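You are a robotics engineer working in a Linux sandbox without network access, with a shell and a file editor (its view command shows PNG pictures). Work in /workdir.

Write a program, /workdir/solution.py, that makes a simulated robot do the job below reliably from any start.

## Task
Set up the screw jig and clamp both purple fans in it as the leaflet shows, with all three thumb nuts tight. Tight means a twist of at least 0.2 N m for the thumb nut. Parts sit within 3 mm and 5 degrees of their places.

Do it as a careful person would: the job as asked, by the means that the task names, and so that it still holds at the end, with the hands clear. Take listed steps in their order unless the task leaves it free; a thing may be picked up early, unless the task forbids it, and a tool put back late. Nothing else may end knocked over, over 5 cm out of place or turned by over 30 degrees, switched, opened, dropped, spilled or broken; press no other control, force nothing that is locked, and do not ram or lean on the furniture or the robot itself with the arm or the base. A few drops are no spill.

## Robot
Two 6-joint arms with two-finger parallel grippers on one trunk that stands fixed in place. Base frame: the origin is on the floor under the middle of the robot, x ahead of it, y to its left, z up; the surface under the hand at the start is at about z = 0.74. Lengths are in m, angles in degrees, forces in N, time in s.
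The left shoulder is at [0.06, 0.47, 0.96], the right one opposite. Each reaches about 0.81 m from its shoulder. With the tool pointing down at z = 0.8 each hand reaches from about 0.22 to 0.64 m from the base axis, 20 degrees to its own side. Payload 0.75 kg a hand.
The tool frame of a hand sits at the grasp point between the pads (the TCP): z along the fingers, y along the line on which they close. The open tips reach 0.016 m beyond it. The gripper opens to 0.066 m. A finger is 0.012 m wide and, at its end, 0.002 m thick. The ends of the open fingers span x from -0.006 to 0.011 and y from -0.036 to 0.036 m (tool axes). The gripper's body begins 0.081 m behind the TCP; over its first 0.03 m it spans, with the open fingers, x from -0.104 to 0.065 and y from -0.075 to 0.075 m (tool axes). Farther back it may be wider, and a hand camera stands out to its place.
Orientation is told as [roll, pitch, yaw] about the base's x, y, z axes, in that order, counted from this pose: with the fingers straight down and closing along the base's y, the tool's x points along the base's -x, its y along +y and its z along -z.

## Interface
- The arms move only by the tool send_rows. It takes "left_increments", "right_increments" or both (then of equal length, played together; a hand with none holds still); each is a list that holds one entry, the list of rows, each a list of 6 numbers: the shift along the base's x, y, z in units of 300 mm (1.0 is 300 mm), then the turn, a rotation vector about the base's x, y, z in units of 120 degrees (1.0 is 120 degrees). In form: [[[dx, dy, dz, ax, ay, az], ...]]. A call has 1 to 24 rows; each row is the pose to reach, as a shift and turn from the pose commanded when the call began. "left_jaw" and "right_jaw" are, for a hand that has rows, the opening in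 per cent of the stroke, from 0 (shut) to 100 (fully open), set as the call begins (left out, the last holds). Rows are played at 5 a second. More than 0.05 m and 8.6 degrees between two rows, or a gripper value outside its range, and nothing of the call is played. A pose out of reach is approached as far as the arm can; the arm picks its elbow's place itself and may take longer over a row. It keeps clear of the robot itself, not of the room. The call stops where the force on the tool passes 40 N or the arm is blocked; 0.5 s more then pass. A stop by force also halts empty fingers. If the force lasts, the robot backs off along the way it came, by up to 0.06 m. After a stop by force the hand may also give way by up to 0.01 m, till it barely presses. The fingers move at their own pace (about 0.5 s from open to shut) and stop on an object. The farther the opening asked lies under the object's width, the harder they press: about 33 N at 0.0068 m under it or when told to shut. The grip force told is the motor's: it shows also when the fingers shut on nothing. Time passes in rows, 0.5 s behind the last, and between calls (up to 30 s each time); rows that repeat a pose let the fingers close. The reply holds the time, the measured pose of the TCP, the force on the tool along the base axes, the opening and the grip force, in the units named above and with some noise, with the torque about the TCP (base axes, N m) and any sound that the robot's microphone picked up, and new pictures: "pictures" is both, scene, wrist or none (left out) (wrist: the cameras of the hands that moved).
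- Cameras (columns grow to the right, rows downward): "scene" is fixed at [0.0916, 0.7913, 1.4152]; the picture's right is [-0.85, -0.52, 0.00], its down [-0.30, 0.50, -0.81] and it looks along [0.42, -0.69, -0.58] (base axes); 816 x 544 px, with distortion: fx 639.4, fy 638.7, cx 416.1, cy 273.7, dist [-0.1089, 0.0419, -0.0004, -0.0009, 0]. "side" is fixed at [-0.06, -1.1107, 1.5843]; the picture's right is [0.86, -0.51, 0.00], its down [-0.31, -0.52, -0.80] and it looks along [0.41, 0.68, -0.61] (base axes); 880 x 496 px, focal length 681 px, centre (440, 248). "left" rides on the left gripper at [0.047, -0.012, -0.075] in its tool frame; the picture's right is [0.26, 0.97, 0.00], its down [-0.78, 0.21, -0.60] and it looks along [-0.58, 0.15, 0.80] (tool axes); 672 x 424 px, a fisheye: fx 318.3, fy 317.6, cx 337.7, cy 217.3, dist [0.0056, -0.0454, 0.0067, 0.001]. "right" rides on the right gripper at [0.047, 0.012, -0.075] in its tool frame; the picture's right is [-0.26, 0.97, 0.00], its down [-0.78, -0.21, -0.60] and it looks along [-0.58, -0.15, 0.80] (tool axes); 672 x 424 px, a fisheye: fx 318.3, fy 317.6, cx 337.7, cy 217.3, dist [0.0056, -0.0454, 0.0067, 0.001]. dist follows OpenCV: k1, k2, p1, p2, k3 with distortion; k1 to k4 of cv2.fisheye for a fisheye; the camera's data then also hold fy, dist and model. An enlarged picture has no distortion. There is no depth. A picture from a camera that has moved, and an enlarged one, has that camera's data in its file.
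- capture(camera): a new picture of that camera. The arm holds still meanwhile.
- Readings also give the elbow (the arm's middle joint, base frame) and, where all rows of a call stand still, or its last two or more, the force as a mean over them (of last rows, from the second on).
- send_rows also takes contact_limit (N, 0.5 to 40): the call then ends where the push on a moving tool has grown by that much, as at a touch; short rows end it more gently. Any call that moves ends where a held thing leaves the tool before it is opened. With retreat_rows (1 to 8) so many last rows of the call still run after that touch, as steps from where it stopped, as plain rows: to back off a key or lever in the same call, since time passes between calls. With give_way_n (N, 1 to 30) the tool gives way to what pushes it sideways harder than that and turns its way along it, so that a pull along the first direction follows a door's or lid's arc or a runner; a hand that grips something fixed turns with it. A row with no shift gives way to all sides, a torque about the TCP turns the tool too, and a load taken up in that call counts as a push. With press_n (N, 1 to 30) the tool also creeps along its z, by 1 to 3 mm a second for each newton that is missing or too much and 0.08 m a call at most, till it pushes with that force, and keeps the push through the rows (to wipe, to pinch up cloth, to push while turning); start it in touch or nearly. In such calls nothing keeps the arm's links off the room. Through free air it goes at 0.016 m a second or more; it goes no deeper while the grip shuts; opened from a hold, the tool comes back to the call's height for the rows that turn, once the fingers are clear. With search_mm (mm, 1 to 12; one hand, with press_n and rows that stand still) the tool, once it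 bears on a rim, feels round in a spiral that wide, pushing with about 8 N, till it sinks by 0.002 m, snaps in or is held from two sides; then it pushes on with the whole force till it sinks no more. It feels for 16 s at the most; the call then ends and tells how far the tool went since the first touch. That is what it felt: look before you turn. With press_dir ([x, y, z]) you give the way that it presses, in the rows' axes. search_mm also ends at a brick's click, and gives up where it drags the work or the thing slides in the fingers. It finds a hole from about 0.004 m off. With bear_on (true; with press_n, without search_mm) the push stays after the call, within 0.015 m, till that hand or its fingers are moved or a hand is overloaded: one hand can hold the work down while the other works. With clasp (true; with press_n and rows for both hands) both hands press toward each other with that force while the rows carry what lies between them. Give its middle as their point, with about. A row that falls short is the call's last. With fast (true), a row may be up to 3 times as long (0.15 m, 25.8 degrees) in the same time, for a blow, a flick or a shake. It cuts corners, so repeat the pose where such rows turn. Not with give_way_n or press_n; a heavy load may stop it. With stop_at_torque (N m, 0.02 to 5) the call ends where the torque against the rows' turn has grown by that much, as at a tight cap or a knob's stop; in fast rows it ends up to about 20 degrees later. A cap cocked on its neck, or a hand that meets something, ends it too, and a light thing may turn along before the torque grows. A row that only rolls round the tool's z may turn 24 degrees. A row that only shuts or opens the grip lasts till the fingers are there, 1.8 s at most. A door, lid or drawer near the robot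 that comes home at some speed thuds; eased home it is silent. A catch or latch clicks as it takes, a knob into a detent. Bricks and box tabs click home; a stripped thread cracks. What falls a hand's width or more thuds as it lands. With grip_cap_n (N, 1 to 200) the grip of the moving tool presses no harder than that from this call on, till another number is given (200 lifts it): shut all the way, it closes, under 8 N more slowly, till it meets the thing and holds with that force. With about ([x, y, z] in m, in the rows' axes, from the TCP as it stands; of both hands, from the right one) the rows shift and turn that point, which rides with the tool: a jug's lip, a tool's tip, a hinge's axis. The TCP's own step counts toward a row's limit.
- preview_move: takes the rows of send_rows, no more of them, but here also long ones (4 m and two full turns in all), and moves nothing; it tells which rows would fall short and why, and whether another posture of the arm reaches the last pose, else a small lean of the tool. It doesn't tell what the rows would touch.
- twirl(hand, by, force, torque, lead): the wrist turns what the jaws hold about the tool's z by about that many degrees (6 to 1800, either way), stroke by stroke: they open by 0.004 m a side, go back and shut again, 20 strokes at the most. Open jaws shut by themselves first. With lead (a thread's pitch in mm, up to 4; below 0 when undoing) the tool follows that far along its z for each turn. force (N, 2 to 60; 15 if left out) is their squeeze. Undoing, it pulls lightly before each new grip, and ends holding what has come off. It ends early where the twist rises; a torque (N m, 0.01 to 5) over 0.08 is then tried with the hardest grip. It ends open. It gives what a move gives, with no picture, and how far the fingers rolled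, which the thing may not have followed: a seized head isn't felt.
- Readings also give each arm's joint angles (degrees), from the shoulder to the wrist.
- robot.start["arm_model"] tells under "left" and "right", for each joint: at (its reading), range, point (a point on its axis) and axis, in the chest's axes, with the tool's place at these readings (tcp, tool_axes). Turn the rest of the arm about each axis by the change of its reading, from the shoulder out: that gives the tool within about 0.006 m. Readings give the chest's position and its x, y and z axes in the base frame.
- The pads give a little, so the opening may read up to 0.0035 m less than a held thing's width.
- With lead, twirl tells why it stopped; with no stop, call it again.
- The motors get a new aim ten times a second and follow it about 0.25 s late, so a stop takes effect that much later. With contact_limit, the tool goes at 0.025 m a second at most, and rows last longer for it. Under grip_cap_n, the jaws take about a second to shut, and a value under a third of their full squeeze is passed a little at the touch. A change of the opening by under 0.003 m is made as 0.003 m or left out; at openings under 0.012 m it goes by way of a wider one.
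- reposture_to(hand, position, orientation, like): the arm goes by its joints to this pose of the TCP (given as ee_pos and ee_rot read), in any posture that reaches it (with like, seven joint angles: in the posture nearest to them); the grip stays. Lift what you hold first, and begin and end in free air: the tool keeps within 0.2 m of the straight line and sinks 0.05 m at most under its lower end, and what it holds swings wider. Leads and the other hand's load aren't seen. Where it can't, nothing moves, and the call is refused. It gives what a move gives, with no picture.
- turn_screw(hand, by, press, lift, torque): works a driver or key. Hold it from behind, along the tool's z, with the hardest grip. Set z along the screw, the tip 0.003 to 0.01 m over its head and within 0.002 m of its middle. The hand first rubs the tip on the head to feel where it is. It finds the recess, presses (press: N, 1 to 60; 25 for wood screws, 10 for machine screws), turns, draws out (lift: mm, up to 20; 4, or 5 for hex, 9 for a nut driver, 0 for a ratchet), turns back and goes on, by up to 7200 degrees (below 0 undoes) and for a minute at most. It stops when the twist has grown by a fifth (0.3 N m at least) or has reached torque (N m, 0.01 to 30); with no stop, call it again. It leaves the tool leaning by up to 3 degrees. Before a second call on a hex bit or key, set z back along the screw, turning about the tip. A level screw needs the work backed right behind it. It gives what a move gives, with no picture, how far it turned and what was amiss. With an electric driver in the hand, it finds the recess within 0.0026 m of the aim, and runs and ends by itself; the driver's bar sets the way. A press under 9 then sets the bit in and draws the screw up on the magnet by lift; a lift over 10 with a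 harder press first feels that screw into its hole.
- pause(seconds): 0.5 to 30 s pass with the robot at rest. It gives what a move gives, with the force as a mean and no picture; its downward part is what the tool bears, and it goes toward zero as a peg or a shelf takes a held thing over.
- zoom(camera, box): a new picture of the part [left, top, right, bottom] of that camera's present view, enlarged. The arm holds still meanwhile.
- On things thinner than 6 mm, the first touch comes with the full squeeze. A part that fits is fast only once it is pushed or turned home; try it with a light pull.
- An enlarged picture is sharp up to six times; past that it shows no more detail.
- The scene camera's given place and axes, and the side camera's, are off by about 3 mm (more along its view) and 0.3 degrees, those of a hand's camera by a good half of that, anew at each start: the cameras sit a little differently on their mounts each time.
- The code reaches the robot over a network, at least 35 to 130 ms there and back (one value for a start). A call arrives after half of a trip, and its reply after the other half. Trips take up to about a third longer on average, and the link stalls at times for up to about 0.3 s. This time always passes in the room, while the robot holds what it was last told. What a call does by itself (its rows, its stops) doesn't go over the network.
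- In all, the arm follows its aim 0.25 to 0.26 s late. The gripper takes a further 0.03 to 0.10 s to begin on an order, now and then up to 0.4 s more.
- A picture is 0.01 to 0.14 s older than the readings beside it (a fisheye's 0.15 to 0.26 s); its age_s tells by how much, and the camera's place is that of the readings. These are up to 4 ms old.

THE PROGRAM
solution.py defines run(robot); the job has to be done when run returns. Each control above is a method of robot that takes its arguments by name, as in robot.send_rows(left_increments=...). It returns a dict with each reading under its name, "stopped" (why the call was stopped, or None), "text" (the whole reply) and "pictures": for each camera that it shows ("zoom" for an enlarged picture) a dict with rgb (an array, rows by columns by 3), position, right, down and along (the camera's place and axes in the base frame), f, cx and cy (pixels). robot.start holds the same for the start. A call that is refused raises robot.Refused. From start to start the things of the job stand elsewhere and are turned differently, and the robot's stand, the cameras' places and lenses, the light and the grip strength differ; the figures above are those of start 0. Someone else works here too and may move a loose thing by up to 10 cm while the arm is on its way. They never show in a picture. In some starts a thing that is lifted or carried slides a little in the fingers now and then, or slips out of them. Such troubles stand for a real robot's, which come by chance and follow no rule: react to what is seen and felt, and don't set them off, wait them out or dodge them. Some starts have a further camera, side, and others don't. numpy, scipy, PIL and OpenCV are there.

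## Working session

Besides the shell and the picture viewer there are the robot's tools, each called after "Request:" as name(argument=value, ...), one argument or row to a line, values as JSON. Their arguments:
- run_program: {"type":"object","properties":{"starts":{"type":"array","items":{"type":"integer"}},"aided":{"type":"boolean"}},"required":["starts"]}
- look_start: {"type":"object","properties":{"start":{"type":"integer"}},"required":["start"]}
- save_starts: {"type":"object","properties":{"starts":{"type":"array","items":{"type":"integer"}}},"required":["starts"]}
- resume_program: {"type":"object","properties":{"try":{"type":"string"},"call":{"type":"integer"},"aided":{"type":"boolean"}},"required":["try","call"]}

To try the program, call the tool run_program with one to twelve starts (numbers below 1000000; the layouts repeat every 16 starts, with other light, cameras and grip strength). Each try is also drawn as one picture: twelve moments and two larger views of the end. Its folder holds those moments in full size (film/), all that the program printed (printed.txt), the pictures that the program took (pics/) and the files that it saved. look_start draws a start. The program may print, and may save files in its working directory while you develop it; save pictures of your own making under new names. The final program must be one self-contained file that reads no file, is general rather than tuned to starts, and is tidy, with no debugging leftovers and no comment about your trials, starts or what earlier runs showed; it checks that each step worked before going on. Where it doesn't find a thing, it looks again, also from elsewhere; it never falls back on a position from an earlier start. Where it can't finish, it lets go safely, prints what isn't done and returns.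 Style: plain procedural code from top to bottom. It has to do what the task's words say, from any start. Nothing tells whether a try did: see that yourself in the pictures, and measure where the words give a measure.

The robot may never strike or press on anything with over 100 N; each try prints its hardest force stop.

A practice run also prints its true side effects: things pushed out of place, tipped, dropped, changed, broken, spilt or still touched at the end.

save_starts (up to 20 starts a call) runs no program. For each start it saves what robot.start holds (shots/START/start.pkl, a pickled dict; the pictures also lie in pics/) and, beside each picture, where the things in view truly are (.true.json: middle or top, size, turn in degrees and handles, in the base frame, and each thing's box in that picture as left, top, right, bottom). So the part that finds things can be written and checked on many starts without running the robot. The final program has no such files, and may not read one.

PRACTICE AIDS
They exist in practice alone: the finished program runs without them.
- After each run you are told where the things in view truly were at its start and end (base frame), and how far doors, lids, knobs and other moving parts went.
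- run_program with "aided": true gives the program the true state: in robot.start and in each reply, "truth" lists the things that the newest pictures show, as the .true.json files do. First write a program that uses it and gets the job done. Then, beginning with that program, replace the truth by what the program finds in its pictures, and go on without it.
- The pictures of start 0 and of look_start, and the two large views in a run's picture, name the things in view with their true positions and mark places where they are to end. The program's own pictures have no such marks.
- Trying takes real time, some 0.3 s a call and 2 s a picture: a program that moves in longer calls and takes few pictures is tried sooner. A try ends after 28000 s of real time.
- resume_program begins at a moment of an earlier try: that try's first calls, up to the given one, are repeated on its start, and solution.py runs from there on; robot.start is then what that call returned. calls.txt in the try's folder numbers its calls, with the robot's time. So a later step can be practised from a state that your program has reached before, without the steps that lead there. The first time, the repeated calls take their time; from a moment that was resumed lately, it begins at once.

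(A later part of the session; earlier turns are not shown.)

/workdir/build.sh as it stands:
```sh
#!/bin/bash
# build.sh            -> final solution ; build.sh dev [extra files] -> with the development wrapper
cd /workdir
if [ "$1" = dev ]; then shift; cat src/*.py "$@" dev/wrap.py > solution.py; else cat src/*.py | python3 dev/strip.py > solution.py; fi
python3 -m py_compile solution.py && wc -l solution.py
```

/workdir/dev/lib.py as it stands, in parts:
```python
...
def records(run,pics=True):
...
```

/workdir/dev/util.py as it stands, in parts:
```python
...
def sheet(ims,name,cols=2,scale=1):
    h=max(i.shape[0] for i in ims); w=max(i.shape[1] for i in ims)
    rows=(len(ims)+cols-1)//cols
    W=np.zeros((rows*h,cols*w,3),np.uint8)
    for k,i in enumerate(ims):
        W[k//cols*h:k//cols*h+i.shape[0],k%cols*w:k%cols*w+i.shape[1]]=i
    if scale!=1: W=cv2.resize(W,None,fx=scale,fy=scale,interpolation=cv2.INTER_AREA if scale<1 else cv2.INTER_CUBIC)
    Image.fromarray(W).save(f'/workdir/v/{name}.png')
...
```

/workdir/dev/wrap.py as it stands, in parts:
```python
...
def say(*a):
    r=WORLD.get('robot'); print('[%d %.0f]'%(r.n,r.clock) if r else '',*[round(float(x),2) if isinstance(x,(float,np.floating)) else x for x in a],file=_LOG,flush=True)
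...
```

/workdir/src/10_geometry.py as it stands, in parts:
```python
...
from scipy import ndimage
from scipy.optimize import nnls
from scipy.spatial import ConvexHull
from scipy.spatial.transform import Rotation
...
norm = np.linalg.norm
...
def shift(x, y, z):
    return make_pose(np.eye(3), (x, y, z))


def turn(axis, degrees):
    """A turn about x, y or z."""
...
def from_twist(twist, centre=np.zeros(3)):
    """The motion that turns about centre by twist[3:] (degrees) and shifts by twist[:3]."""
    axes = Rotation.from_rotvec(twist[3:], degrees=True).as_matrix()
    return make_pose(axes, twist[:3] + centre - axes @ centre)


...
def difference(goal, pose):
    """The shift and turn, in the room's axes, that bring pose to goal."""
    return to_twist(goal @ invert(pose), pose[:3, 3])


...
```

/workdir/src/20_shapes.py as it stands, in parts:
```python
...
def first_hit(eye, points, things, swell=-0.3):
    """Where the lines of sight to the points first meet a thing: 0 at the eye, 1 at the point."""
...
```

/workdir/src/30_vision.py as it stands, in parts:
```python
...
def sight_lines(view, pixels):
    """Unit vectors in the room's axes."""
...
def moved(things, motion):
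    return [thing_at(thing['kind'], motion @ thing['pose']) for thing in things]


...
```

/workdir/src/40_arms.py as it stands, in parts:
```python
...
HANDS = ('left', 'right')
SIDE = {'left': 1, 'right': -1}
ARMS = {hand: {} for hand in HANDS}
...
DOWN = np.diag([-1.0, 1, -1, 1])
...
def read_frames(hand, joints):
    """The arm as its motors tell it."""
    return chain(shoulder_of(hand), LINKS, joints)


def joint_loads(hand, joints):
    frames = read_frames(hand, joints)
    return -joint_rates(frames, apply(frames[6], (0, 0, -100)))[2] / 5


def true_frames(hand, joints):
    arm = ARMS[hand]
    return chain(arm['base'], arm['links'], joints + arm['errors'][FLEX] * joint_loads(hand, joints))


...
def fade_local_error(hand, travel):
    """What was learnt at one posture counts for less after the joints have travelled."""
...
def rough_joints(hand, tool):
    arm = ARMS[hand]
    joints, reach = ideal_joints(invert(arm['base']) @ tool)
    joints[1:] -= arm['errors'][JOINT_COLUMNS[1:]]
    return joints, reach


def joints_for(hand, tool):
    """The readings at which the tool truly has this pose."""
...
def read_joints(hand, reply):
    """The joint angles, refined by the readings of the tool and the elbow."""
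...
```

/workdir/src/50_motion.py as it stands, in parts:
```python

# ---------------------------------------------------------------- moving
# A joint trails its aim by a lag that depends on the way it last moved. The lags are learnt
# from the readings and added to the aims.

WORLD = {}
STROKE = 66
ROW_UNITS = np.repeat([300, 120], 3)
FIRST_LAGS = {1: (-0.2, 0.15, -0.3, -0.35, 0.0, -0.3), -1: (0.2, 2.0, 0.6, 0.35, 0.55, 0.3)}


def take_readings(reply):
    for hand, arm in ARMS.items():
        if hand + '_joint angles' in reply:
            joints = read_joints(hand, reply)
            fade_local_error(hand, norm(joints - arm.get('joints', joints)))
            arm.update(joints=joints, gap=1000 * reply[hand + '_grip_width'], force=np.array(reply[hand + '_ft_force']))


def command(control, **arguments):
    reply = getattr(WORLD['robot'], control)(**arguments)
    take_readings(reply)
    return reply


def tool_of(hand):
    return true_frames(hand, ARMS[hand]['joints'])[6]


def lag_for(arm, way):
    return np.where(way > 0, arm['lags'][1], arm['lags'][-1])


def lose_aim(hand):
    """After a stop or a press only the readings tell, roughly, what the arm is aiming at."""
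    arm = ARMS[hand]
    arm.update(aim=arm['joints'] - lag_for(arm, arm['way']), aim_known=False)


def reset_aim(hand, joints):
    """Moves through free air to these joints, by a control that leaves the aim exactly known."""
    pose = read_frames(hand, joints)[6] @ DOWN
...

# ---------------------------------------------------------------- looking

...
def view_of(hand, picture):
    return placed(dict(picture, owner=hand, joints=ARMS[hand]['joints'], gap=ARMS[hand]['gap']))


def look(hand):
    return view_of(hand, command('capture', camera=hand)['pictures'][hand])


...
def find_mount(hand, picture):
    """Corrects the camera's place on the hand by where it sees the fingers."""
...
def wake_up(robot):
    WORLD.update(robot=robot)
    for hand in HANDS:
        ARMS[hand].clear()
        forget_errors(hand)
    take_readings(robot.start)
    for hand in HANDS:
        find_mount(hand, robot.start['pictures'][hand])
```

View /workdir/v/a.png

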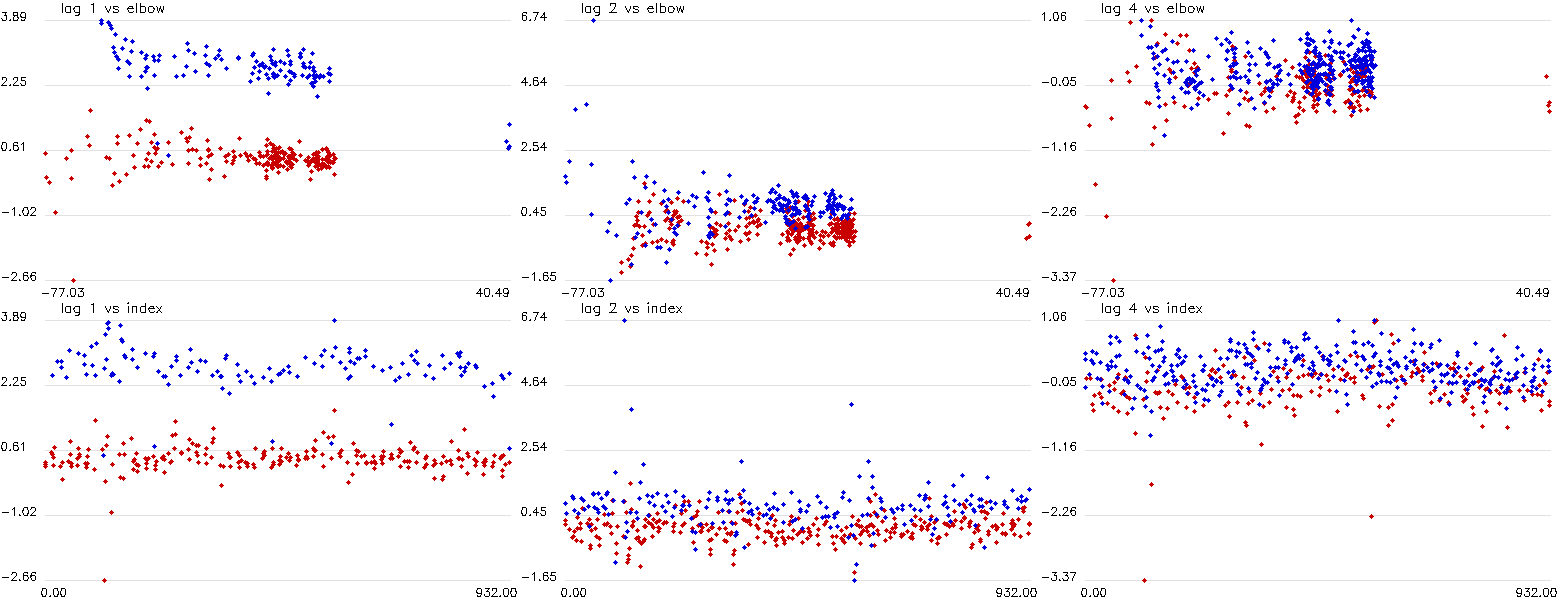

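```bash
cd /workdir && python3 - <<'E'
s=open('src/50_motion.py').read()
b=s.index('# ---------------------------------------------------------------- looking')
new='''
# ---------------------------------------------------------------- moving
# A joint trails its aim by a lag that depends on the way it last moved. The aims allow for
# these lags, and for a trim that takes up whatever error the readings still show.

WORLD = {}
STROKE = 66
ROW_UNITS = np.repeat([300, 120], 3)
LAGS_ON, LAGS_BACK = (-0.12, 0.21, 0, -0.08, -0.05, -0.12), (0.12, 1.4, 0.6, 0.08, 0.25, 0.14)
TURN_BACK = np.array([0.08, 0.3, 0.15, 0.1, 0.1, 0.1])
SIDEWAYS = np.array([1, 1, 0, 0, 0, 1])


def take_readings(reply):
    for hand, arm in ARMS.items():
        if hand + '_joint angles' in reply:
            joints = read_joints(hand, reply)
            fade_local_error(hand, norm(joints - arm.get('joints', joints)))
            arm.update(joints=joints, gap=1000 * reply[hand + '_grip_width'], force=np.array(reply[hand + '_ft_force']))


def command(control, **arguments):
    reply = getattr(WORLD['robot'], control)(**arguments)
    take_readings(reply)
    return reply


def tool_of(hand):
    return true_frames(hand, ARMS[hand]['joints'])[6]


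def aim_for(hand, joints, way):
    lags = np.where(way > 0, LAGS_ON, LAGS_BACK)
    lags[1] *= joint_loads(hand, joints)[1]
    pose = read_frames(hand, joints - lags)[6]
    return from_twist(ARMS[hand]['trim'], pose[:3, 3]) @ pose


def guess_aim(hand):
    """At the start and after a stop, only the readings tell what the arm aims at."""
    arm = ARMS[hand]
    arm.update(trim=np.zeros(6), way=np.ones(6))
    arm['aim'] = aim_for(hand, arm['joints'], arm['way'])


def poses_between(first, last, length, angle=8):
    twist = difference(last, first)
    count = int(max(norm(twist[:3]) / length, norm(twist[3:]) / angle)) + 1
    return [from_twist(twist * (i + 1) / count, first[:3, 3]) @ first for i in range(count)]


def play(hand, aims, **options):
    """Sends aims as rows. Tells whether all of them were played."""
    arm = ARMS[hand]
    for first in range(0, len(aims), 20):
        rows = [(difference(aim, arm['aim']) / ROW_UNITS).tolist() for aim in aims[first:first + 20]]
        stopped = command('send_rows', **{hand + '_increments': [rows]}, **options)['stopped']
        arm['aim'] = aims[first:first + 20][-1]
        if stopped or 'press_n' in options:
            guess_aim(hand)
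        if stopped:
            return False
    return True


def joint_steps(hand, first, last, pace):
    """Even steps of the joints in which the tool goes about pace millimetres or 7 degrees at most."""
    poses = [read_frames(hand, joints)[6] for joints in np.linspace(first, last, 5)]
    twists = np.array([difference(b, a) for a, b in zip(poses, poses[1:])])
    count = int(4 * max(norm(twists[:, :3], axis=1).max() / pace, norm(twists[:, 3:], axis=1).max() / 7)) + 1
    return list(np.linspace(first, last, count + 1)[1:])


def follow(hand, path, pace=40, learn=1, **options):
    """Moves through a list of joint readings. learn tells which parts of the miss at the end go into the trim."""
    arm = ARMS[hand]
    aims, last, furthest = [arm['aim']], arm['joints'], arm['joints']
    for goal in path:
        for step in joint_steps(hand, last, goal, pace):
            arm['way'] = np.where((step - furthest) * arm['way'] < -TURN_BACK, -arm['way'], arm['way'])
            furthest = np.where((step - furthest) * arm['way'] > 0, step, furthest)
            aims += poses_between(aims[-1], aim_for(hand, step, arm['way']), 49, 8.4)
        last = goal
    if not play(hand, aims[1:] + aims[-1:], **options):
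        return False
    if arm['way'][1] > 0:
        reached = arm['joints'] + np.eye(6)[1] * (last[1] - furthest[1])
        miss = difference(read_frames(hand, last)[6], read_frames(hand, reached)[6])
        arm['trim'] = arm['trim'] + np.clip(miss * np.repeat([0.75, 0.5], 3) * learn, -8, 8)
    return True


def line_to(hand, goal, start=None):
    """Joints along the straight way to a pose of the tool."""
    return [joints_for(hand, pose) for pose in poses_between(tool_of(hand) if start is None else start, goal, 15, 6)]


def set_gap(hand, gap, **options):
    play(hand, [ARMS[hand]['aim']], **{hand + '_jaw': 100 * min(gap, STROKE) / STROKE}, **options)


'''
s=new+s[b:]
s=s.replace('''        find_mount(hand, robot.start['pictures'][hand])''','''        guess_aim(hand)
        find_mount(hand, robot.start['pictures'][hand])''')
open('src/50_motion.py','w').write(s)
s=open('src/10_geometry.py').read()
s=s.replace('from scipy.optimize import nnls\n','')
open('src/10_geometry.py','w').write(s)
E
cat > dev/x3.py <<'E'
def pointing(x,y,z,yaw=0,tilt=0): return shift(x,y,z)@turn('z',yaw)@turn('y',-tilt)@DOWN
SURVEY=[(250,480,-15),(340,480,0),(450,480,10),(450,170,10),(340,170,0),(250,170,-15)]
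def run(robot):
    wake_up(robot)
    for h in HANDS: follow(h,[joints_for(h,pointing(250,480*SIDE[h],1020,0,-15))],**{h+'_jaw':8})
    for h in HANDS:
        for x,y,t in SURVEY:
            g=pointing(x,y*SIDE[h],1020,0,t); follow(h,[joints_for(h,g)]); say(h,difference(g,tool_of(h)),ARMS[h]['trim'],rough_joints(h,g)[1]); look(h)
        follow(h,[joints_for(h,pointing(250,480*SIDE[h],1020,0,-15))])
E
./build.sh dev dev/x3.py
```

```text
821 solution.py
```

Request:
run_program(
  starts=[3,4,6,8,11,14,17,18],
  aided=true,
)

```text
start 3: the program ran to its end; ended at 32 s after 28 calls; force stops 0; side effects: none; picture: runs/011_start3/film.png
truly, at the start (base frame, m): jig plate middle [0.56, -0.054, 0.781], turned -90.0 degrees; locating pin middle [0.411, 0.399, 0.76], turned 179.0 degrees; guide bush middle [0.477, 0.34, 0.75], turned -114.0 degrees; locating pin middle [0.479, 0.117, 0.76], turned -95.0 degrees; guide bush middle [0.393, 0.129, 0.75], turned 4.0 degrees; locating pin middle [0.355, 0.167, 0.76], turned 65.0 degrees; guide bush middle [0.471, 0.151, 0.75], turned 34.0 degrees; locating pin middle [0.391, 0.081, 0.76], turned -166.0 degrees; guide bush middle [0.476, 0.236, 0.75], turned -119.0 degrees; handle saddle middle [0.543, -0.3, 0.749], turned 171.0 degrees; purple hand fan middle [0.6, 0.185, 0.761], turned -90.0 degrees; spacer sleeve middle [0.392, -0.402, 0.756], turned -46.0 degrees; handle saddle middle [0.435, -0.312, 0.749], turned 24.0 degrees; purple hand fan middle [0.616, 0.353, 0.761], turned -62.0 degrees; spacer sleeve middle [0.544, -0.511, 0.756], turned -63.0 degrees; tail stop middle [0.615, -0.378, 0.75], turned -175.0 degrees
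truly, at the end (base frame, m): jig plate middle [0.56, -0.054, 0.781], turned -90.0 degrees; locating pin middle [0.411, 0.399, 0.76], turned 179.0 degrees; guide bush middle [0.477, 0.34, 0.75], turned -114.0 degrees; locating pin middle [0.479, 0.117, 0.76], turned -95.0 degrees; guide bush middle [0.393, 0.129, 0.75], turned 4.0 degrees; locating pin middle [0.355, 0.167, 0.76], turned 65.0 degrees; guide bush middle [0.471, 0.151, 0.75], turned 34.0 degrees; locating pin middle [0.391, 0.081, 0.76], turned -166.0 degrees; guide bush middle [0.476, 0.236, 0.75], turned -119.0 degrees; handle saddle middle [0.543, -0.3, 0.749], turned 171.0 degrees; purple hand fan middle [0.6, 0.185, 0.761], turned -90.0 degrees; spacer sleeve middle [0.392, -0.402, 0.756], turned -46.0 degrees; handle saddle middle [0.435, -0.312, 0.749], turned 24.0 degrees; purple hand fan middle [0.616, 0.353, 0.761], turned -62.0 degrees; spacer sleeve middle [0.544, -0.511, 0.756], turned -63.0 degrees; tail stop middle [0.615, -0.378, 0.75], turned -175.0 degrees

start 4: the program ran to its end; ended at 33 s after 28 calls; force stops 0; side effects: none; picture: runs/011_start4/film.png
truly, at the start (base frame, m): jig plate middle [0.528, 0.007, 0.781], turned -5.0 degrees; locating pin middle [0.312, 0.442, 0.76], turned -170.0 degrees; guide bush middle [0.511, 0.44, 0.75], turned -151.0 degrees; locating pin middle [0.452, 0.34, 0.76], turned -75.0 degrees; guide bush middle [0.438, 0.434, 0.75], turned -167.0 degrees; locating pin middle [0.402, 0.173, 0.76], turned 78.0 degrees; guide bush middle [0.551, 0.464, 0.75], turned 43.0 degrees; locating pin middle [0.331, 0.073, 0.76], turned 49.0 degrees; guide bush middle [0.306, 0.287, 0.75], turned 27.0 degrees; handle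 saddle middle [0.313, -0.092, 0.749], turned -129.0 degrees; purple hand fan middle [0.546, 0.212, 0.761], turned -90.0 degrees; spacer sleeve middle [0.297, -0.192, 0.756], turned 19.0 degrees; handle saddle middle [0.585, -0.453, 0.749], turned 116.0 degrees; purple hand fan middle [0.619, 0.348, 0.761], turned -88.0 degrees; spacer sleeve middle [0.631, -0.16, 0.756], turned -147.0 degrees; tail stop middle [0.392, -0.319, 0.75], turned -1.0 degrees
truly, at the end (base frame, m): jig plate middle [0.528, 0.007, 0.781], turned -5.0 degrees; locating pin middle [0.312, 0.442, 0.76], turned -170.0 degrees; guide bush middle [0.511, 0.44, 0.75], turned -151.0 degrees; locating pin middle [0.452, 0.34, 0.76], turned -75.0 degrees; guide bush middle [0.438, 0.434, 0.75], turned -167.0 degrees; locating pin middle [0.402, 0.173, 0.76], turned 78.0 degrees; guide bush middle [0.551, 0.464, 0.75], turned 43.0 degrees; locating pin middle [0.331, 0.073, 0.76], turned 49.0 degrees; guide bush middle [0.306, 0.287, 0.75], turned 27.0 degrees; handle saddle middle [0.313, -0.092, 0.749], turned -129.0 degrees; purple hand fan middle [0.546, 0.212, 0.761], turned -90.0 degrees; spacer sleeve middle [0.297, -0.192, 0.756], turned 19.0 degrees; handle saddle middle [0.585, -0.453, 0.749], turned 116.0 degrees; purple hand fan middle [0.619, 0.348, 0.761], turned -88.0 degrees; spacer sleeve middle [0.631, -0.16, 0.756], turned -147.0 degrees; tail stop middle [0.392, -0.319, 0.75], turned -1.0 degrees

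start 6: the program ran to its end; ended at 33 s after 28 calls; force stops 0; side effects: none; picture: runs/011_start6/film.png
truly, at the start (base frame, m): jig plate middle [0.545, -0.05, 0.781], turned -90.0 degrees; locating pin middle [0.395, -0.045, 0.76], turned -87.0 degrees; guide bush middle [0.35, 0.181, 0.75], turned -65.0 degrees; locating pin middle [0.358, 0.038, 0.76], turned 35.0 degrees; guide bush middle [0.484, 0.235, 0.75], turned -159.0 degrees; locating pin middle [0.365, -0.094, 0.76], turned 68.0 degrees; guide bush middle [0.394, 0.367, 0.75], turned -106.0 degrees; locating pin middle [0.471, 0.346, 0.76], turned 19.0 degrees; guide bush middle [0.359, -0.033, 0.75], turned -133.0 degrees; handle saddle middle [0.623, -0.517, 0.749], turned 43.0 degrees; purple hand fan middle [0.607, 0.178, 0.761], turned -88.0 degrees; spacer sleeve middle [0.444, -0.275, 0.756], turned 28.0 degrees; handle saddle middle [0.365, -0.163, 0.749], turned -130.0 degrees; purple hand fan middle [0.618, 0.316, 0.761], turned -84.0 degrees; spacer sleeve middle [0.625, -0.351, 0.756], turned -64.0 degrees; tail stop middle [0.526, -0.394, 0.75], turned 1.0 degrees
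truly, at the end (base frame, m): jig plate middle [0.545, -0.05, 0.781], turned -90.0 degrees; locating pin middle [0.395, -0.045, 0.76], turned -87.0 degrees; guide bush middle [0.35, 0.181, 0.75], turned -65.0 degrees; locating pin middle [0.358, 0.038, 0.76], turned 35.0 degrees; guide bush middle [0.484, 0.235, 0.75], turned -159.0 degrees; locating pin middle [0.365, -0.094, 0.76], turned 68.0 degrees; guide bush middle [0.394, 0.367, 0.75], turned -106.0 degrees; guide bush middle [0.359, -0.033, 0.75], turned -133.0 degrees; handle saddle middle [0.623, -0.517, 0.749], turned 43.0 degrees; purple hand fan middle [0.607, 0.178, 0.761], turned -88.0 degrees; spacer sleeve middle [0.444, -0.275, 0.756], turned 28.0 degrees; handle saddle middle [0.365, -0.163, 0.749], turned -130.0 degrees; purple hand fan middle [0.618, 0.316, 0.761], turned -84.0 degrees; spacer sleeve middle [0.625, -0.351, 0.756], turned -64.0 degrees; tail stop middle [0.526, -0.394, 0.75], turned 1.0 degrees; guide bridge middle [0.544, -0.228, 0.745], turned -1.0 degrees

start 8: the program ran to its end; ended at 32 s after 28 calls; force stops 0; side effects: none; picture: runs/011_start8/film.png
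truly, at the start (base frame, m): jig plate middle [0.482, -0.092, 0.781], turned 14.0 degrees; locating pin middle [0.446, 0.298, 0.76], turned 86.0 degrees; guide bush middle [0.426, 0.126, 0.75], turned 73.0 degrees; locating pin middle [0.3, 0.122, 0.76], turned 176.0 degrees; guide bush middle [0.328, 0.334, 0.75], turned 139.0 degrees; locating pin middle [0.718, 0.14, 0.76], turned 148.0 degrees; guide bush middle [0.456, 0.266, 0.75], turned -177.0 degrees; locating pin middle [0.432, 0.089, 0.76], turned 155.0 degrees; guide bush middle [0.529, 0.391, 0.75], turned -78.0 degrees; handle saddle middle [0.373, -0.346, 0.749], turned 90.0 degrees; purple hand fan middle [0.55, 0.135, 0.761], turned -90.0 degrees; spacer sleeve middle [0.641, -0.389, 0.756], turned -109.0 degrees; handle saddle middle [0.44, -0.477, 0.749], turned -19.0 degrees; purple hand fan middle [0.635, 0.283, 0.761], turned -105.0 degrees; spacer sleeve middle [0.384, -0.525, 0.756], turned 44.0 degrees; tail stop middle [0.724, -0.563, 0.75], turned 93.0 degrees
truly, at the end (base frame, m): jig plate middle [0.482, -0.092, 0.781], turned 14.0 degrees; locating pin middle [0.446, 0.298, 0.76], turned 86.0 degrees; guide bush middle [0.426, 0.126, 0.75], turned 73.0 degrees; locating pin middle [0.3, 0.122, 0.76], turned 176.0 degrees; guide bush middle [0.328, 0.334, 0.75], turned 139.0 degrees; locating pin middle [0.718, 0.14, 0.76], turned 148.0 degrees; guide bush middle [0.456, 0.266, 0.75], turned -177.0 degrees; locating pin middle [0.432, 0.089, 0.76], turned 155.0 degrees; guide bush middle [0.529, 0.391, 0.75], turned -78.0 degrees; handle saddle middle [0.373, -0.346, 0.749], turned 90.0 degrees; purple hand fan middle [0.55, 0.135, 0.761], turned -90.0 degrees; spacer sleeve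 middle [0.641, -0.389, 0.756], turned -109.0 degrees; handle saddle middle [0.44, -0.477, 0.749], turned -19.0 degrees; purple hand fan middle [0.635, 0.283, 0.761], turned -105.0 degrees; spacer sleeve middle [0.384, -0.525, 0.756], turned 44.0 degrees; tail stop middle [0.724, -0.563, 0.75], turned 93.0 degrees

start 11: the program ran to its end; ended at 31 s after 28 calls; force stops 0; side effects: none; picture: runs/011_start11/film.png
truly, at the start (base frame, m): jig plate middle [0.469, 0.069, 0.781], turned -179.0 degrees; locating pin middle [0.237, 0.212, 0.76], turned 33.0 degrees; guide bush middle [0.355, 0.273, 0.75], turned 37.0 degrees; locating pin middle [0.407, 0.257, 0.76], turned -75.0 degrees; guide bush middle [0.572, 0.248, 0.75], turned -137.0 degrees; locating pin middle [0.311, 0.282, 0.76], turned -27.0 degrees; guide bush middle [0.439, 0.227, 0.75], turned 78.0 degrees; locating pin middle [0.531, 0.225, 0.76], turned -126.0 degrees; guide bush middle [0.25, 0.405, 0.75], turned -157.0 degrees; handle saddle middle [0.267, 0.003, 0.749], turned 167.0 degrees; purple hand fan middle [0.512, 0.344, 0.761], turned -87.0 degrees; spacer sleeve middle [0.362, -0.208, 0.756], turned 49.0 degrees; handle saddle middle [0.287, -0.291, 0.749], turned 106.0 degrees; purple hand fan middle [0.475, 0.496, 0.761], turned -73.0 degrees; spacer sleeve middle [0.333, -0.364, 0.756], turned 115.0 degrees; tail stop middle [0.473, -0.262, 0.75], turned 151.0 degrees
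truly, at the end (base frame, m): jig plate middle [0.469, 0.069, 0.781], turned -179.0 degrees; locating pin middle [0.237, 0.212, 0.76], turned 33.0 degrees; guide bush middle [0.355, 0.273, 0.75], turned 37.0 degrees; locating pin middle [0.407, 0.257, 0.76], turned -75.0 degrees; guide bush middle [0.572, 0.248, 0.75], turned -137.0 degrees; locating pin middle [0.311, 0.282, 0.76], turned -27.0 degrees; guide bush middle [0.439, 0.227, 0.75], turned 78.0 degrees; locating pin middle [0.531, 0.225, 0.76], turned -126.0 degrees; guide bush middle [0.25, 0.405, 0.75], turned -157.0 degrees; handle saddle middle [0.267, 0.003, 0.749], turned 167.0 degrees; purple hand fan middle [0.512, 0.344, 0.761], turned -87.0 degrees; spacer sleeve middle [0.362, -0.208, 0.756], turned 49.0 degrees; handle saddle middle [0.287, -0.291, 0.749], turned 106.0 degrees; purple hand fan middle [0.475, 0.496, 0.761], turned -73.0 degrees; spacer sleeve middle [0.333, -0.364, 0.756], turned 115.0 degrees; tail stop middle [0.473, -0.262, 0.75], turned 151.0 degrees

start 14: the program ran to its end; ended at 32 s after 28 calls; force stops 0; side effects: none; picture: runs/011_start14/film.png
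truly, at the start (base frame, m): jig plate middle [0.545, 0.05, 0.781], turned -90.0 degrees; locating pin middle [0.746, 0.358, 0.76], turned 93.0 degrees; guide bush middle [0.415, 0.465, 0.75], turned 130.0 degrees; locating pin middle [0.382, 0.215, 0.76], turned 173.0 degrees; guide bush middle [0.382, 0.541, 0.75], turned 153.0 degrees; locating pin middle [0.472, 0.263, 0.76], turned -77.0 degrees; guide bush middle [0.727, 0.205, 0.75], turned 124.0 degrees; locating pin middle [0.37, 0.493, 0.76], turned 144.0 degrees; guide bush middle [0.618, 0.531, 0.75], turned -28.0 degrees; handle saddle middle [0.378, -0.135, 0.749], turned -176.0 degrees; purple hand fan middle [0.602, 0.299, 0.761], turned -90.0 degrees; spacer sleeve middle [0.409, -0.311, 0.756], turned 166.0 degrees; handle saddle middle [0.616, -0.462, 0.749], turned -67.0 degrees; purple hand fan middle [0.6, 0.41, 0.761], turned -90.0 degrees; spacer sleeve middle [0.38, -0.268, 0.756], turned 143.0 degrees; tail stop middle [0.486, -0.435, 0.75], turned 165.0 degrees
truly, at the end (base frame, m): jig plate middle [0.545, 0.05, 0.781], turned -90.0 degrees; locating pin middle [0.746, 0.358, 0.76], turned 93.0 degrees; guide bush middle [0.415, 0.465, 0.75], turned 130.0 degrees; locating pin middle [0.382, 0.215, 0.76], turned 173.0 degrees; guide bush middle [0.382, 0.541, 0.75], turned 153.0 degrees; locating pin middle [0.472, 0.263, 0.76], turned -77.0 degrees; guide bush middle [0.727, 0.205, 0.75], turned 124.0 degrees; locating pin middle [0.37, 0.493, 0.76], turned 144.0 degrees; guide bush middle [0.618, 0.531, 0.75], turned -28.0 degrees; handle saddle middle [0.378, -0.135, 0.749], turned -176.0 degrees; purple hand fan middle [0.602, 0.299, 0.761], turned -90.0 degrees; spacer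 sleeve middle [0.409, -0.311, 0.756], turned 166.0 degrees; handle saddle middle [0.616, -0.462, 0.749], turned -67.0 degrees; purple hand fan middle [0.6, 0.41, 0.761], turned -90.0 degrees; spacer sleeve middle [0.38, -0.268, 0.756], turned 143.0 degrees; tail stop middle [0.486, -0.435, 0.75], turned 165.0 degrees

start 17: the program ran to its end; ended at 32 s after 28 calls; force stops 0; side effects: none; picture: runs/011_start17/film.png
truly, at the start (base frame, m): jig plate middle [0.495, 0.05, 0.781], turned -90.0 degrees; locating pin middle [0.357, 0.523, 0.76], turned 93.0 degrees; guide bush middle [0.548, 0.538, 0.75], turned -21.0 degrees; locating pin middle [0.418, 0.234, 0.76], turned 105.0 degrees; guide bush middle [0.455, 0.41, 0.75], turned -1.0 degrees; locating pin middle [0.305, 0.133, 0.76], turned 155.0 degrees; guide bush middle [0.334, 0.013, 0.75], turned 167.0 degrees; locating pin middle [0.671, 0.177, 0.76], turned 72.0 degrees; guide bush middle [0.326, 0.061, 0.75], turned 8.0 degrees; handle saddle middle [0.425, -0.432, 0.749], turned -53.0 degrees; purple hand fan middle [0.565, 0.289, 0.761], turned -86.0 degrees; spacer sleeve middle [0.548, -0.37, 0.756], turned -168.0 degrees; handle saddle middle [0.331, -0.219, 0.749], turned -106.0 degrees; purple hand fan middle [0.585, 0.428, 0.761], turned -90.0 degrees; spacer sleeve middle [0.638, -0.387, 0.756], turned -147.0 degrees; tail stop middle [0.688, -0.353, 0.75], turned -83.0 degrees
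truly, at the end (base frame, m): jig plate middle [0.495, 0.05, 0.781], turned -90.0 degrees; locating pin middle [0.357, 0.523, 0.76], turned 93.0 degrees; guide bush middle [0.548, 0.538, 0.75], turned -21.0 degrees; locating pin middle [0.418, 0.234, 0.76], turned 105.0 degrees; guide bush middle [0.455, 0.41, 0.75], turned -1.0 degrees; locating pin middle [0.305, 0.133, 0.76], turned 155.0 degrees; guide bush middle [0.334, 0.013, 0.75], turned 167.0 degrees; locating pin middle [0.671, 0.177, 0.76], turned 72.0 degrees; guide bush middle [0.326, 0.061, 0.75], turned 8.0 degrees; handle saddle middle [0.425, -0.432, 0.749], turned -53.0 degrees; purple hand fan middle [0.565, 0.289, 0.761], turned -86.0 degrees; spacer sleeve middle [0.548, -0.37, 0.756], turned -168.0 degrees; handle saddle middle [0.331, -0.219, 0.749], turned -106.0 degrees; purple hand fan middle [0.585, 0.428, 0.761], turned -90.0 degrees; spacer sleeve middle [0.638, -0.387, 0.756], turned -147.0 degrees; tail stop middle [0.688, -0.353, 0.75], turned -83.0 degrees

start 18: the program ran to its end; ended at 31 s after 28 calls; force stops 0; side effects: none; picture: runs/011_start18/film.png
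truly, at the start (base frame, m): jig plate middle [0.495, 0.0, 0.781], turned -90.0 degrees; locating pin middle [0.426, 0.187, 0.76], turned -79.0 degrees; guide bush middle [0.423, 0.368, 0.75], turned -95.0 degrees; locating pin middle [0.42, 0.284, 0.76], turned 100.0 degrees; guide bush middle [0.38, 0.177, 0.75], turned -64.0 degrees; locating pin middle [0.302, -0.003, 0.76], turned 152.0 degrees; guide bush middle [0.305, 0.131, 0.75], turned 146.0 degrees; locating pin middle [0.421, 0.424, 0.76], turned -152.0 degrees; guide bush middle [0.322, 0.434, 0.75], turned -92.0 degrees; handle saddle middle [0.332, -0.099, 0.749], turned -124.0 degrees; purple hand fan middle [0.559, 0.225, 0.761], turned -94.0 degrees; spacer sleeve middle [0.312, -0.25, 0.756], turned -55.0 degrees; handle saddle middle [0.505, -0.49, 0.749], turned 180.0 degrees; purple hand fan middle [0.544, 0.347, 0.761], turned -89.0 degrees; spacer sleeve middle [0.48, -0.326, 0.756], turned -156.0 degrees; tail stop middle [0.605, -0.505, 0.75], turned 78.0 degrees
truly, at the end (base frame, m): jig plate middle [0.495, 0.0, 0.781], turned -90.0 degrees; locating pin middle [0.426, 0.187, 0.76], turned -79.0 degrees; guide bush middle [0.423, 0.368, 0.75], turned -95.0 degrees; locating pin middle [0.42, 0.284, 0.76], turned 100.0 degrees; guide bush middle [0.38, 0.177, 0.75], turned -64.0 degrees; locating pin middle [0.302, -0.003, 0.76], turned 152.0 degrees; guide bush middle [0.305, 0.131, 0.75], turned 146.0 degrees; locating pin middle [0.421, 0.424, 0.76], turned -152.0 degrees; guide bush middle [0.322, 0.434, 0.75], turned -92.0 degrees; handle saddle middle [0.332, -0.099, 0.749], turned -124.0 degrees; purple hand fan middle [0.559, 0.225, 0.761], turned -94.0 degrees; spacer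 sleeve middle [0.312, -0.25, 0.756], turned -55.0 degrees; handle saddle middle [0.505, -0.49, 0.749], turned 180.0 degrees; purple hand fan middle [0.544, 0.347, 0.761], turned -89.0 degrees; spacer sleeve middle [0.48, -0.326, 0.756], turned -156.0 degrees; tail stop middle [0.605, -0.505, 0.75], turned 78.0 degrees
```

```bash
cd /workdir && head -5 runs/011_start3/log.txt; python3 - <<'E'
exec(open('/workdir/dev/lib.py').read())
R=records('011_start8')
ims=[p['rgb'] for n,kw,d in R[1:] for p in d['pictures'].values()]
sheet(ims,'a',3,0.85)
E
```

```text
[3 8] left [ 0.09 -0.09 -5.76  0.66  0.57 -0.06] [ 0.07 -0.07 -4.32  0.33  0.29 -0.03] 350.22
[5 10] left [ 1.76 -0.39 -2.28  0.39  0.21  0.21] [ 1.39 -0.36 -6.03  0.53  0.39  0.08] 382.23
[7 11] left [ 0.33 -0.65 -0.26  0.27 -0.27 -0.06] [ 1.64 -0.84 -6.23  0.66  0.25  0.05] 438.57
[9 14] left [-0.13  1.92  0.99  0.15 -0.06  0.42] [ 1.54  0.6  -5.48  0.74  0.22  0.26] 531.27
[11 15] left [-2.4   0.4  -0.62  0.16  0.27 -0.09] [ 1.54  0.6  -5.48  0.74  0.22  0.26] 485.8
```

View /workdir/v/a.png

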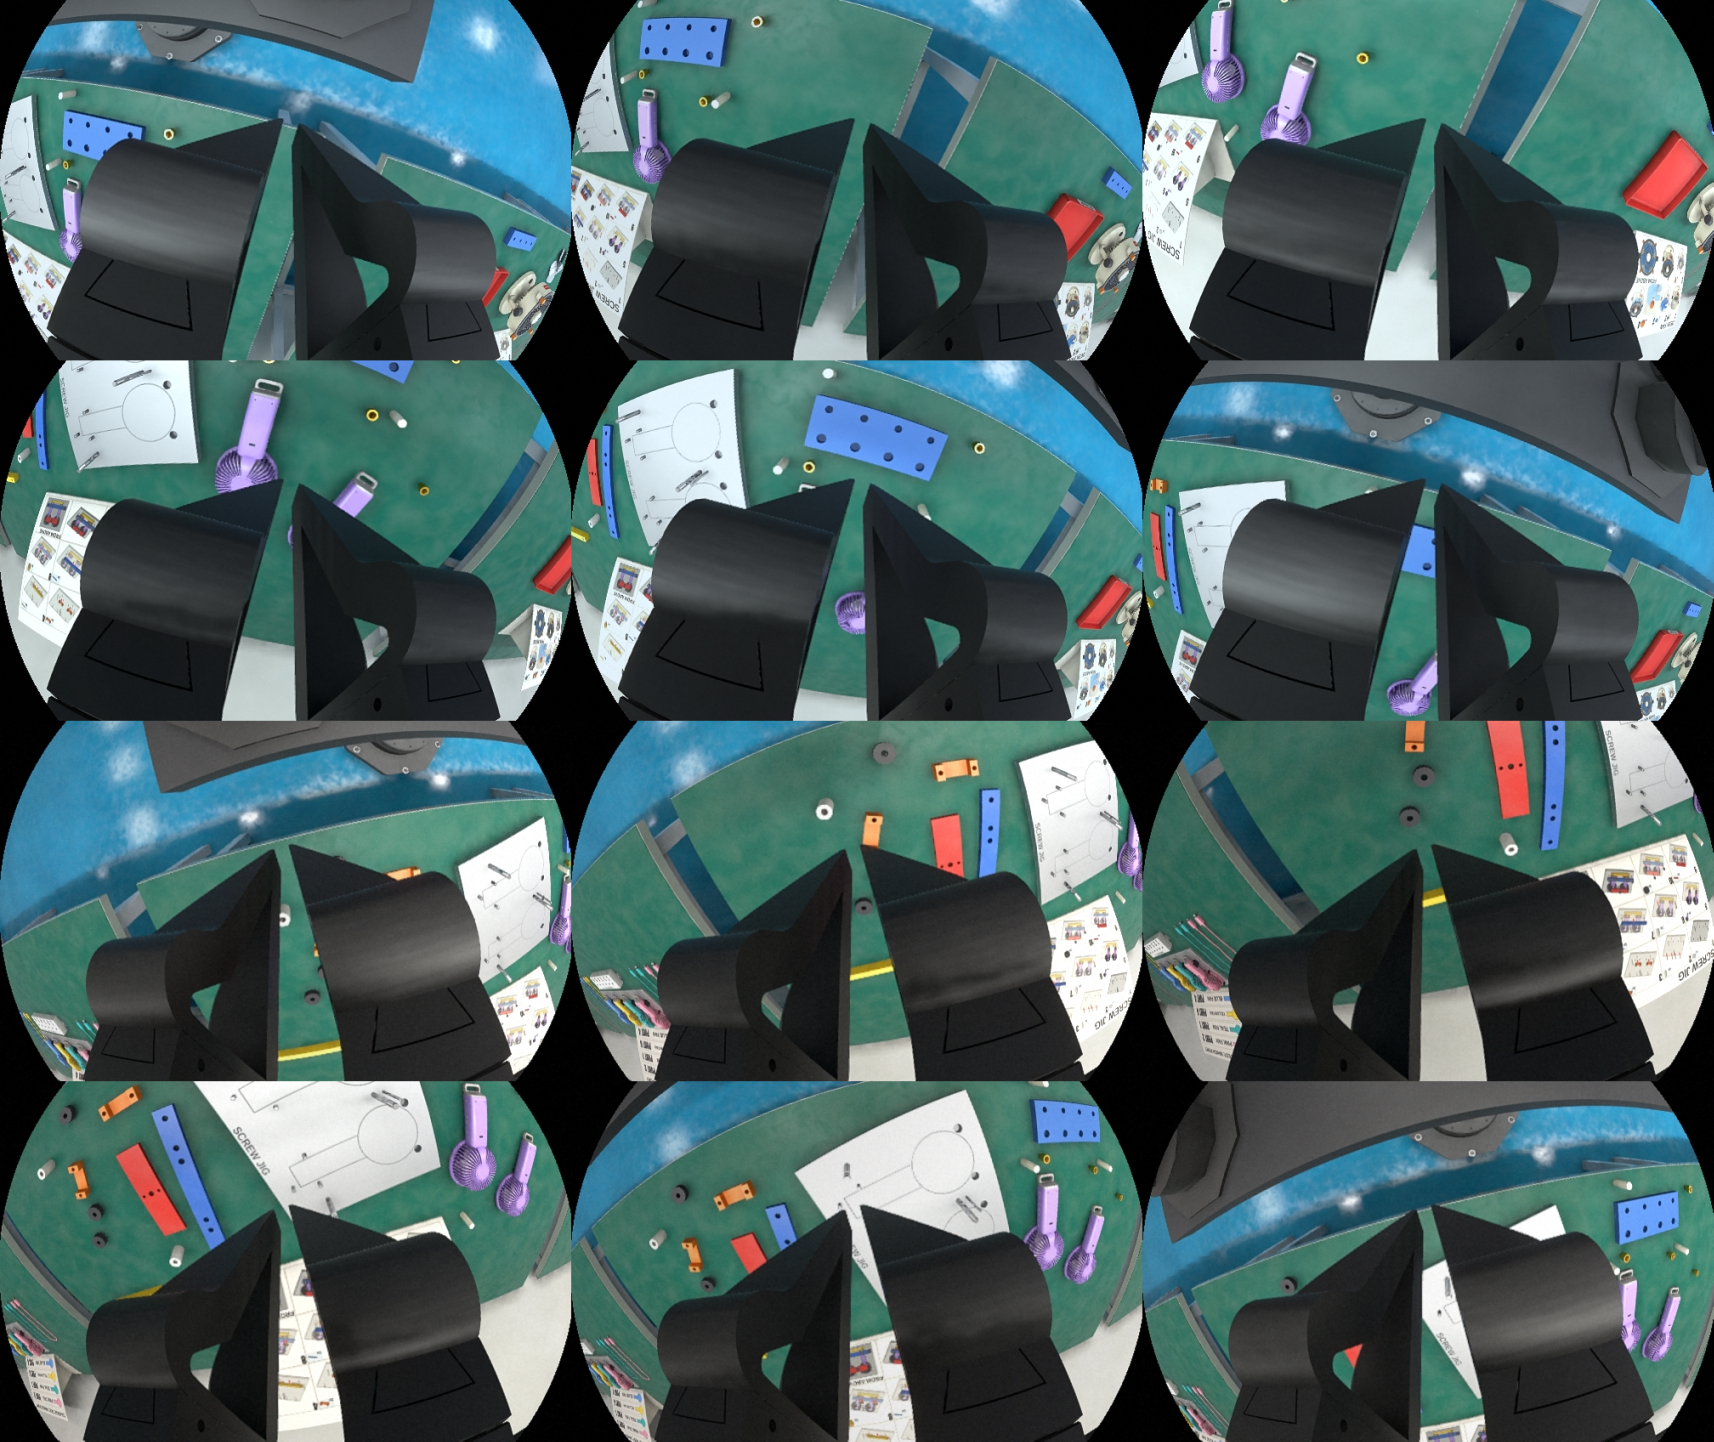

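```bash
cd /workdir && sed -i 's/^SURVEY=.*/SURVEY=[(320,500,0),(450,500,15),(450,310,15),(450,120,10),(320,120,0),(320,310,0)]/; s/,\*\*{h+._jaw.:8})/)/' dev/x3.py && ./build.sh dev dev/x3.py && cat >> dev/lib.py <<'E'
class Replay:
    """Feeds recorded replies, whatever the arguments."""
    class Refused(Exception): pass
    def __init__(s,run): s.R=records(run); s.start=s.R[0][2]; s.n=0
    def __getattr__(s,name):
        def call(**kw):
            s.n+=1; assert s.R[s.n][0]==name,(s.n,name,s.R[s.n][0]); return s.R[s.n][2]
        return call
def handmask(view,swell=0.7,k=3):
    px=np.stack(np.meshgrid(np.arange(0,view['rgb'].shape[1],k),np.arange(0,view['rgb'].shape[0],k)),-1).astype(float); eye=view['pose'][:3,3]
    m=np.isfinite(first_hit(eye,eye+sight_lines(view,px.reshape(-1,2)),view['hand'],swell)).reshape(px.shape[:2])
    return cv2.resize(m.astype(np.uint8),view['rgb'].shape[1::-1],interpolation=cv2.INTER_LINEAR)
def views_of(run):
    rb=Replay(run); wake_up(rb); out=[]
    for i,(n,kw,d) in enumerate(rb.R[1:],1):
        take_readings(d)
        if n=='capture': out.append(dict(view_of(kw['camera'],d['pictures'][kw['camera']]),n=i))
    return out
E
python3 - <<'E'
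exec(open('/workdir/dev/lib.py').read())
V=views_of('011_start8'); st=WORLD['robot'].start; print([ARMS[h]['mount'][:3,3] for h in HANDS])
take_readings(st); V2=[view_of(h,st['pictures'][h]) for h in HANDS]
ims=[]
for v in [V[3],V[9]]+V2:
    im=(255*(v['rgb']/255)**0.6).astype(np.uint8); cv2.drawContours(im,cv2.findContours(handmask(v,0,2),cv2.RETR_LIST,cv2.CHAIN_APPROX_NONE)[0],-1,(255,255,0),1); ims.append(im)
sheet(ims,'a',2)
E
```

```text
821 solution.py
[array([ 45.17, -11.22, -74.62]), array([ 47.24,  12.82, -75.3 ])]
```

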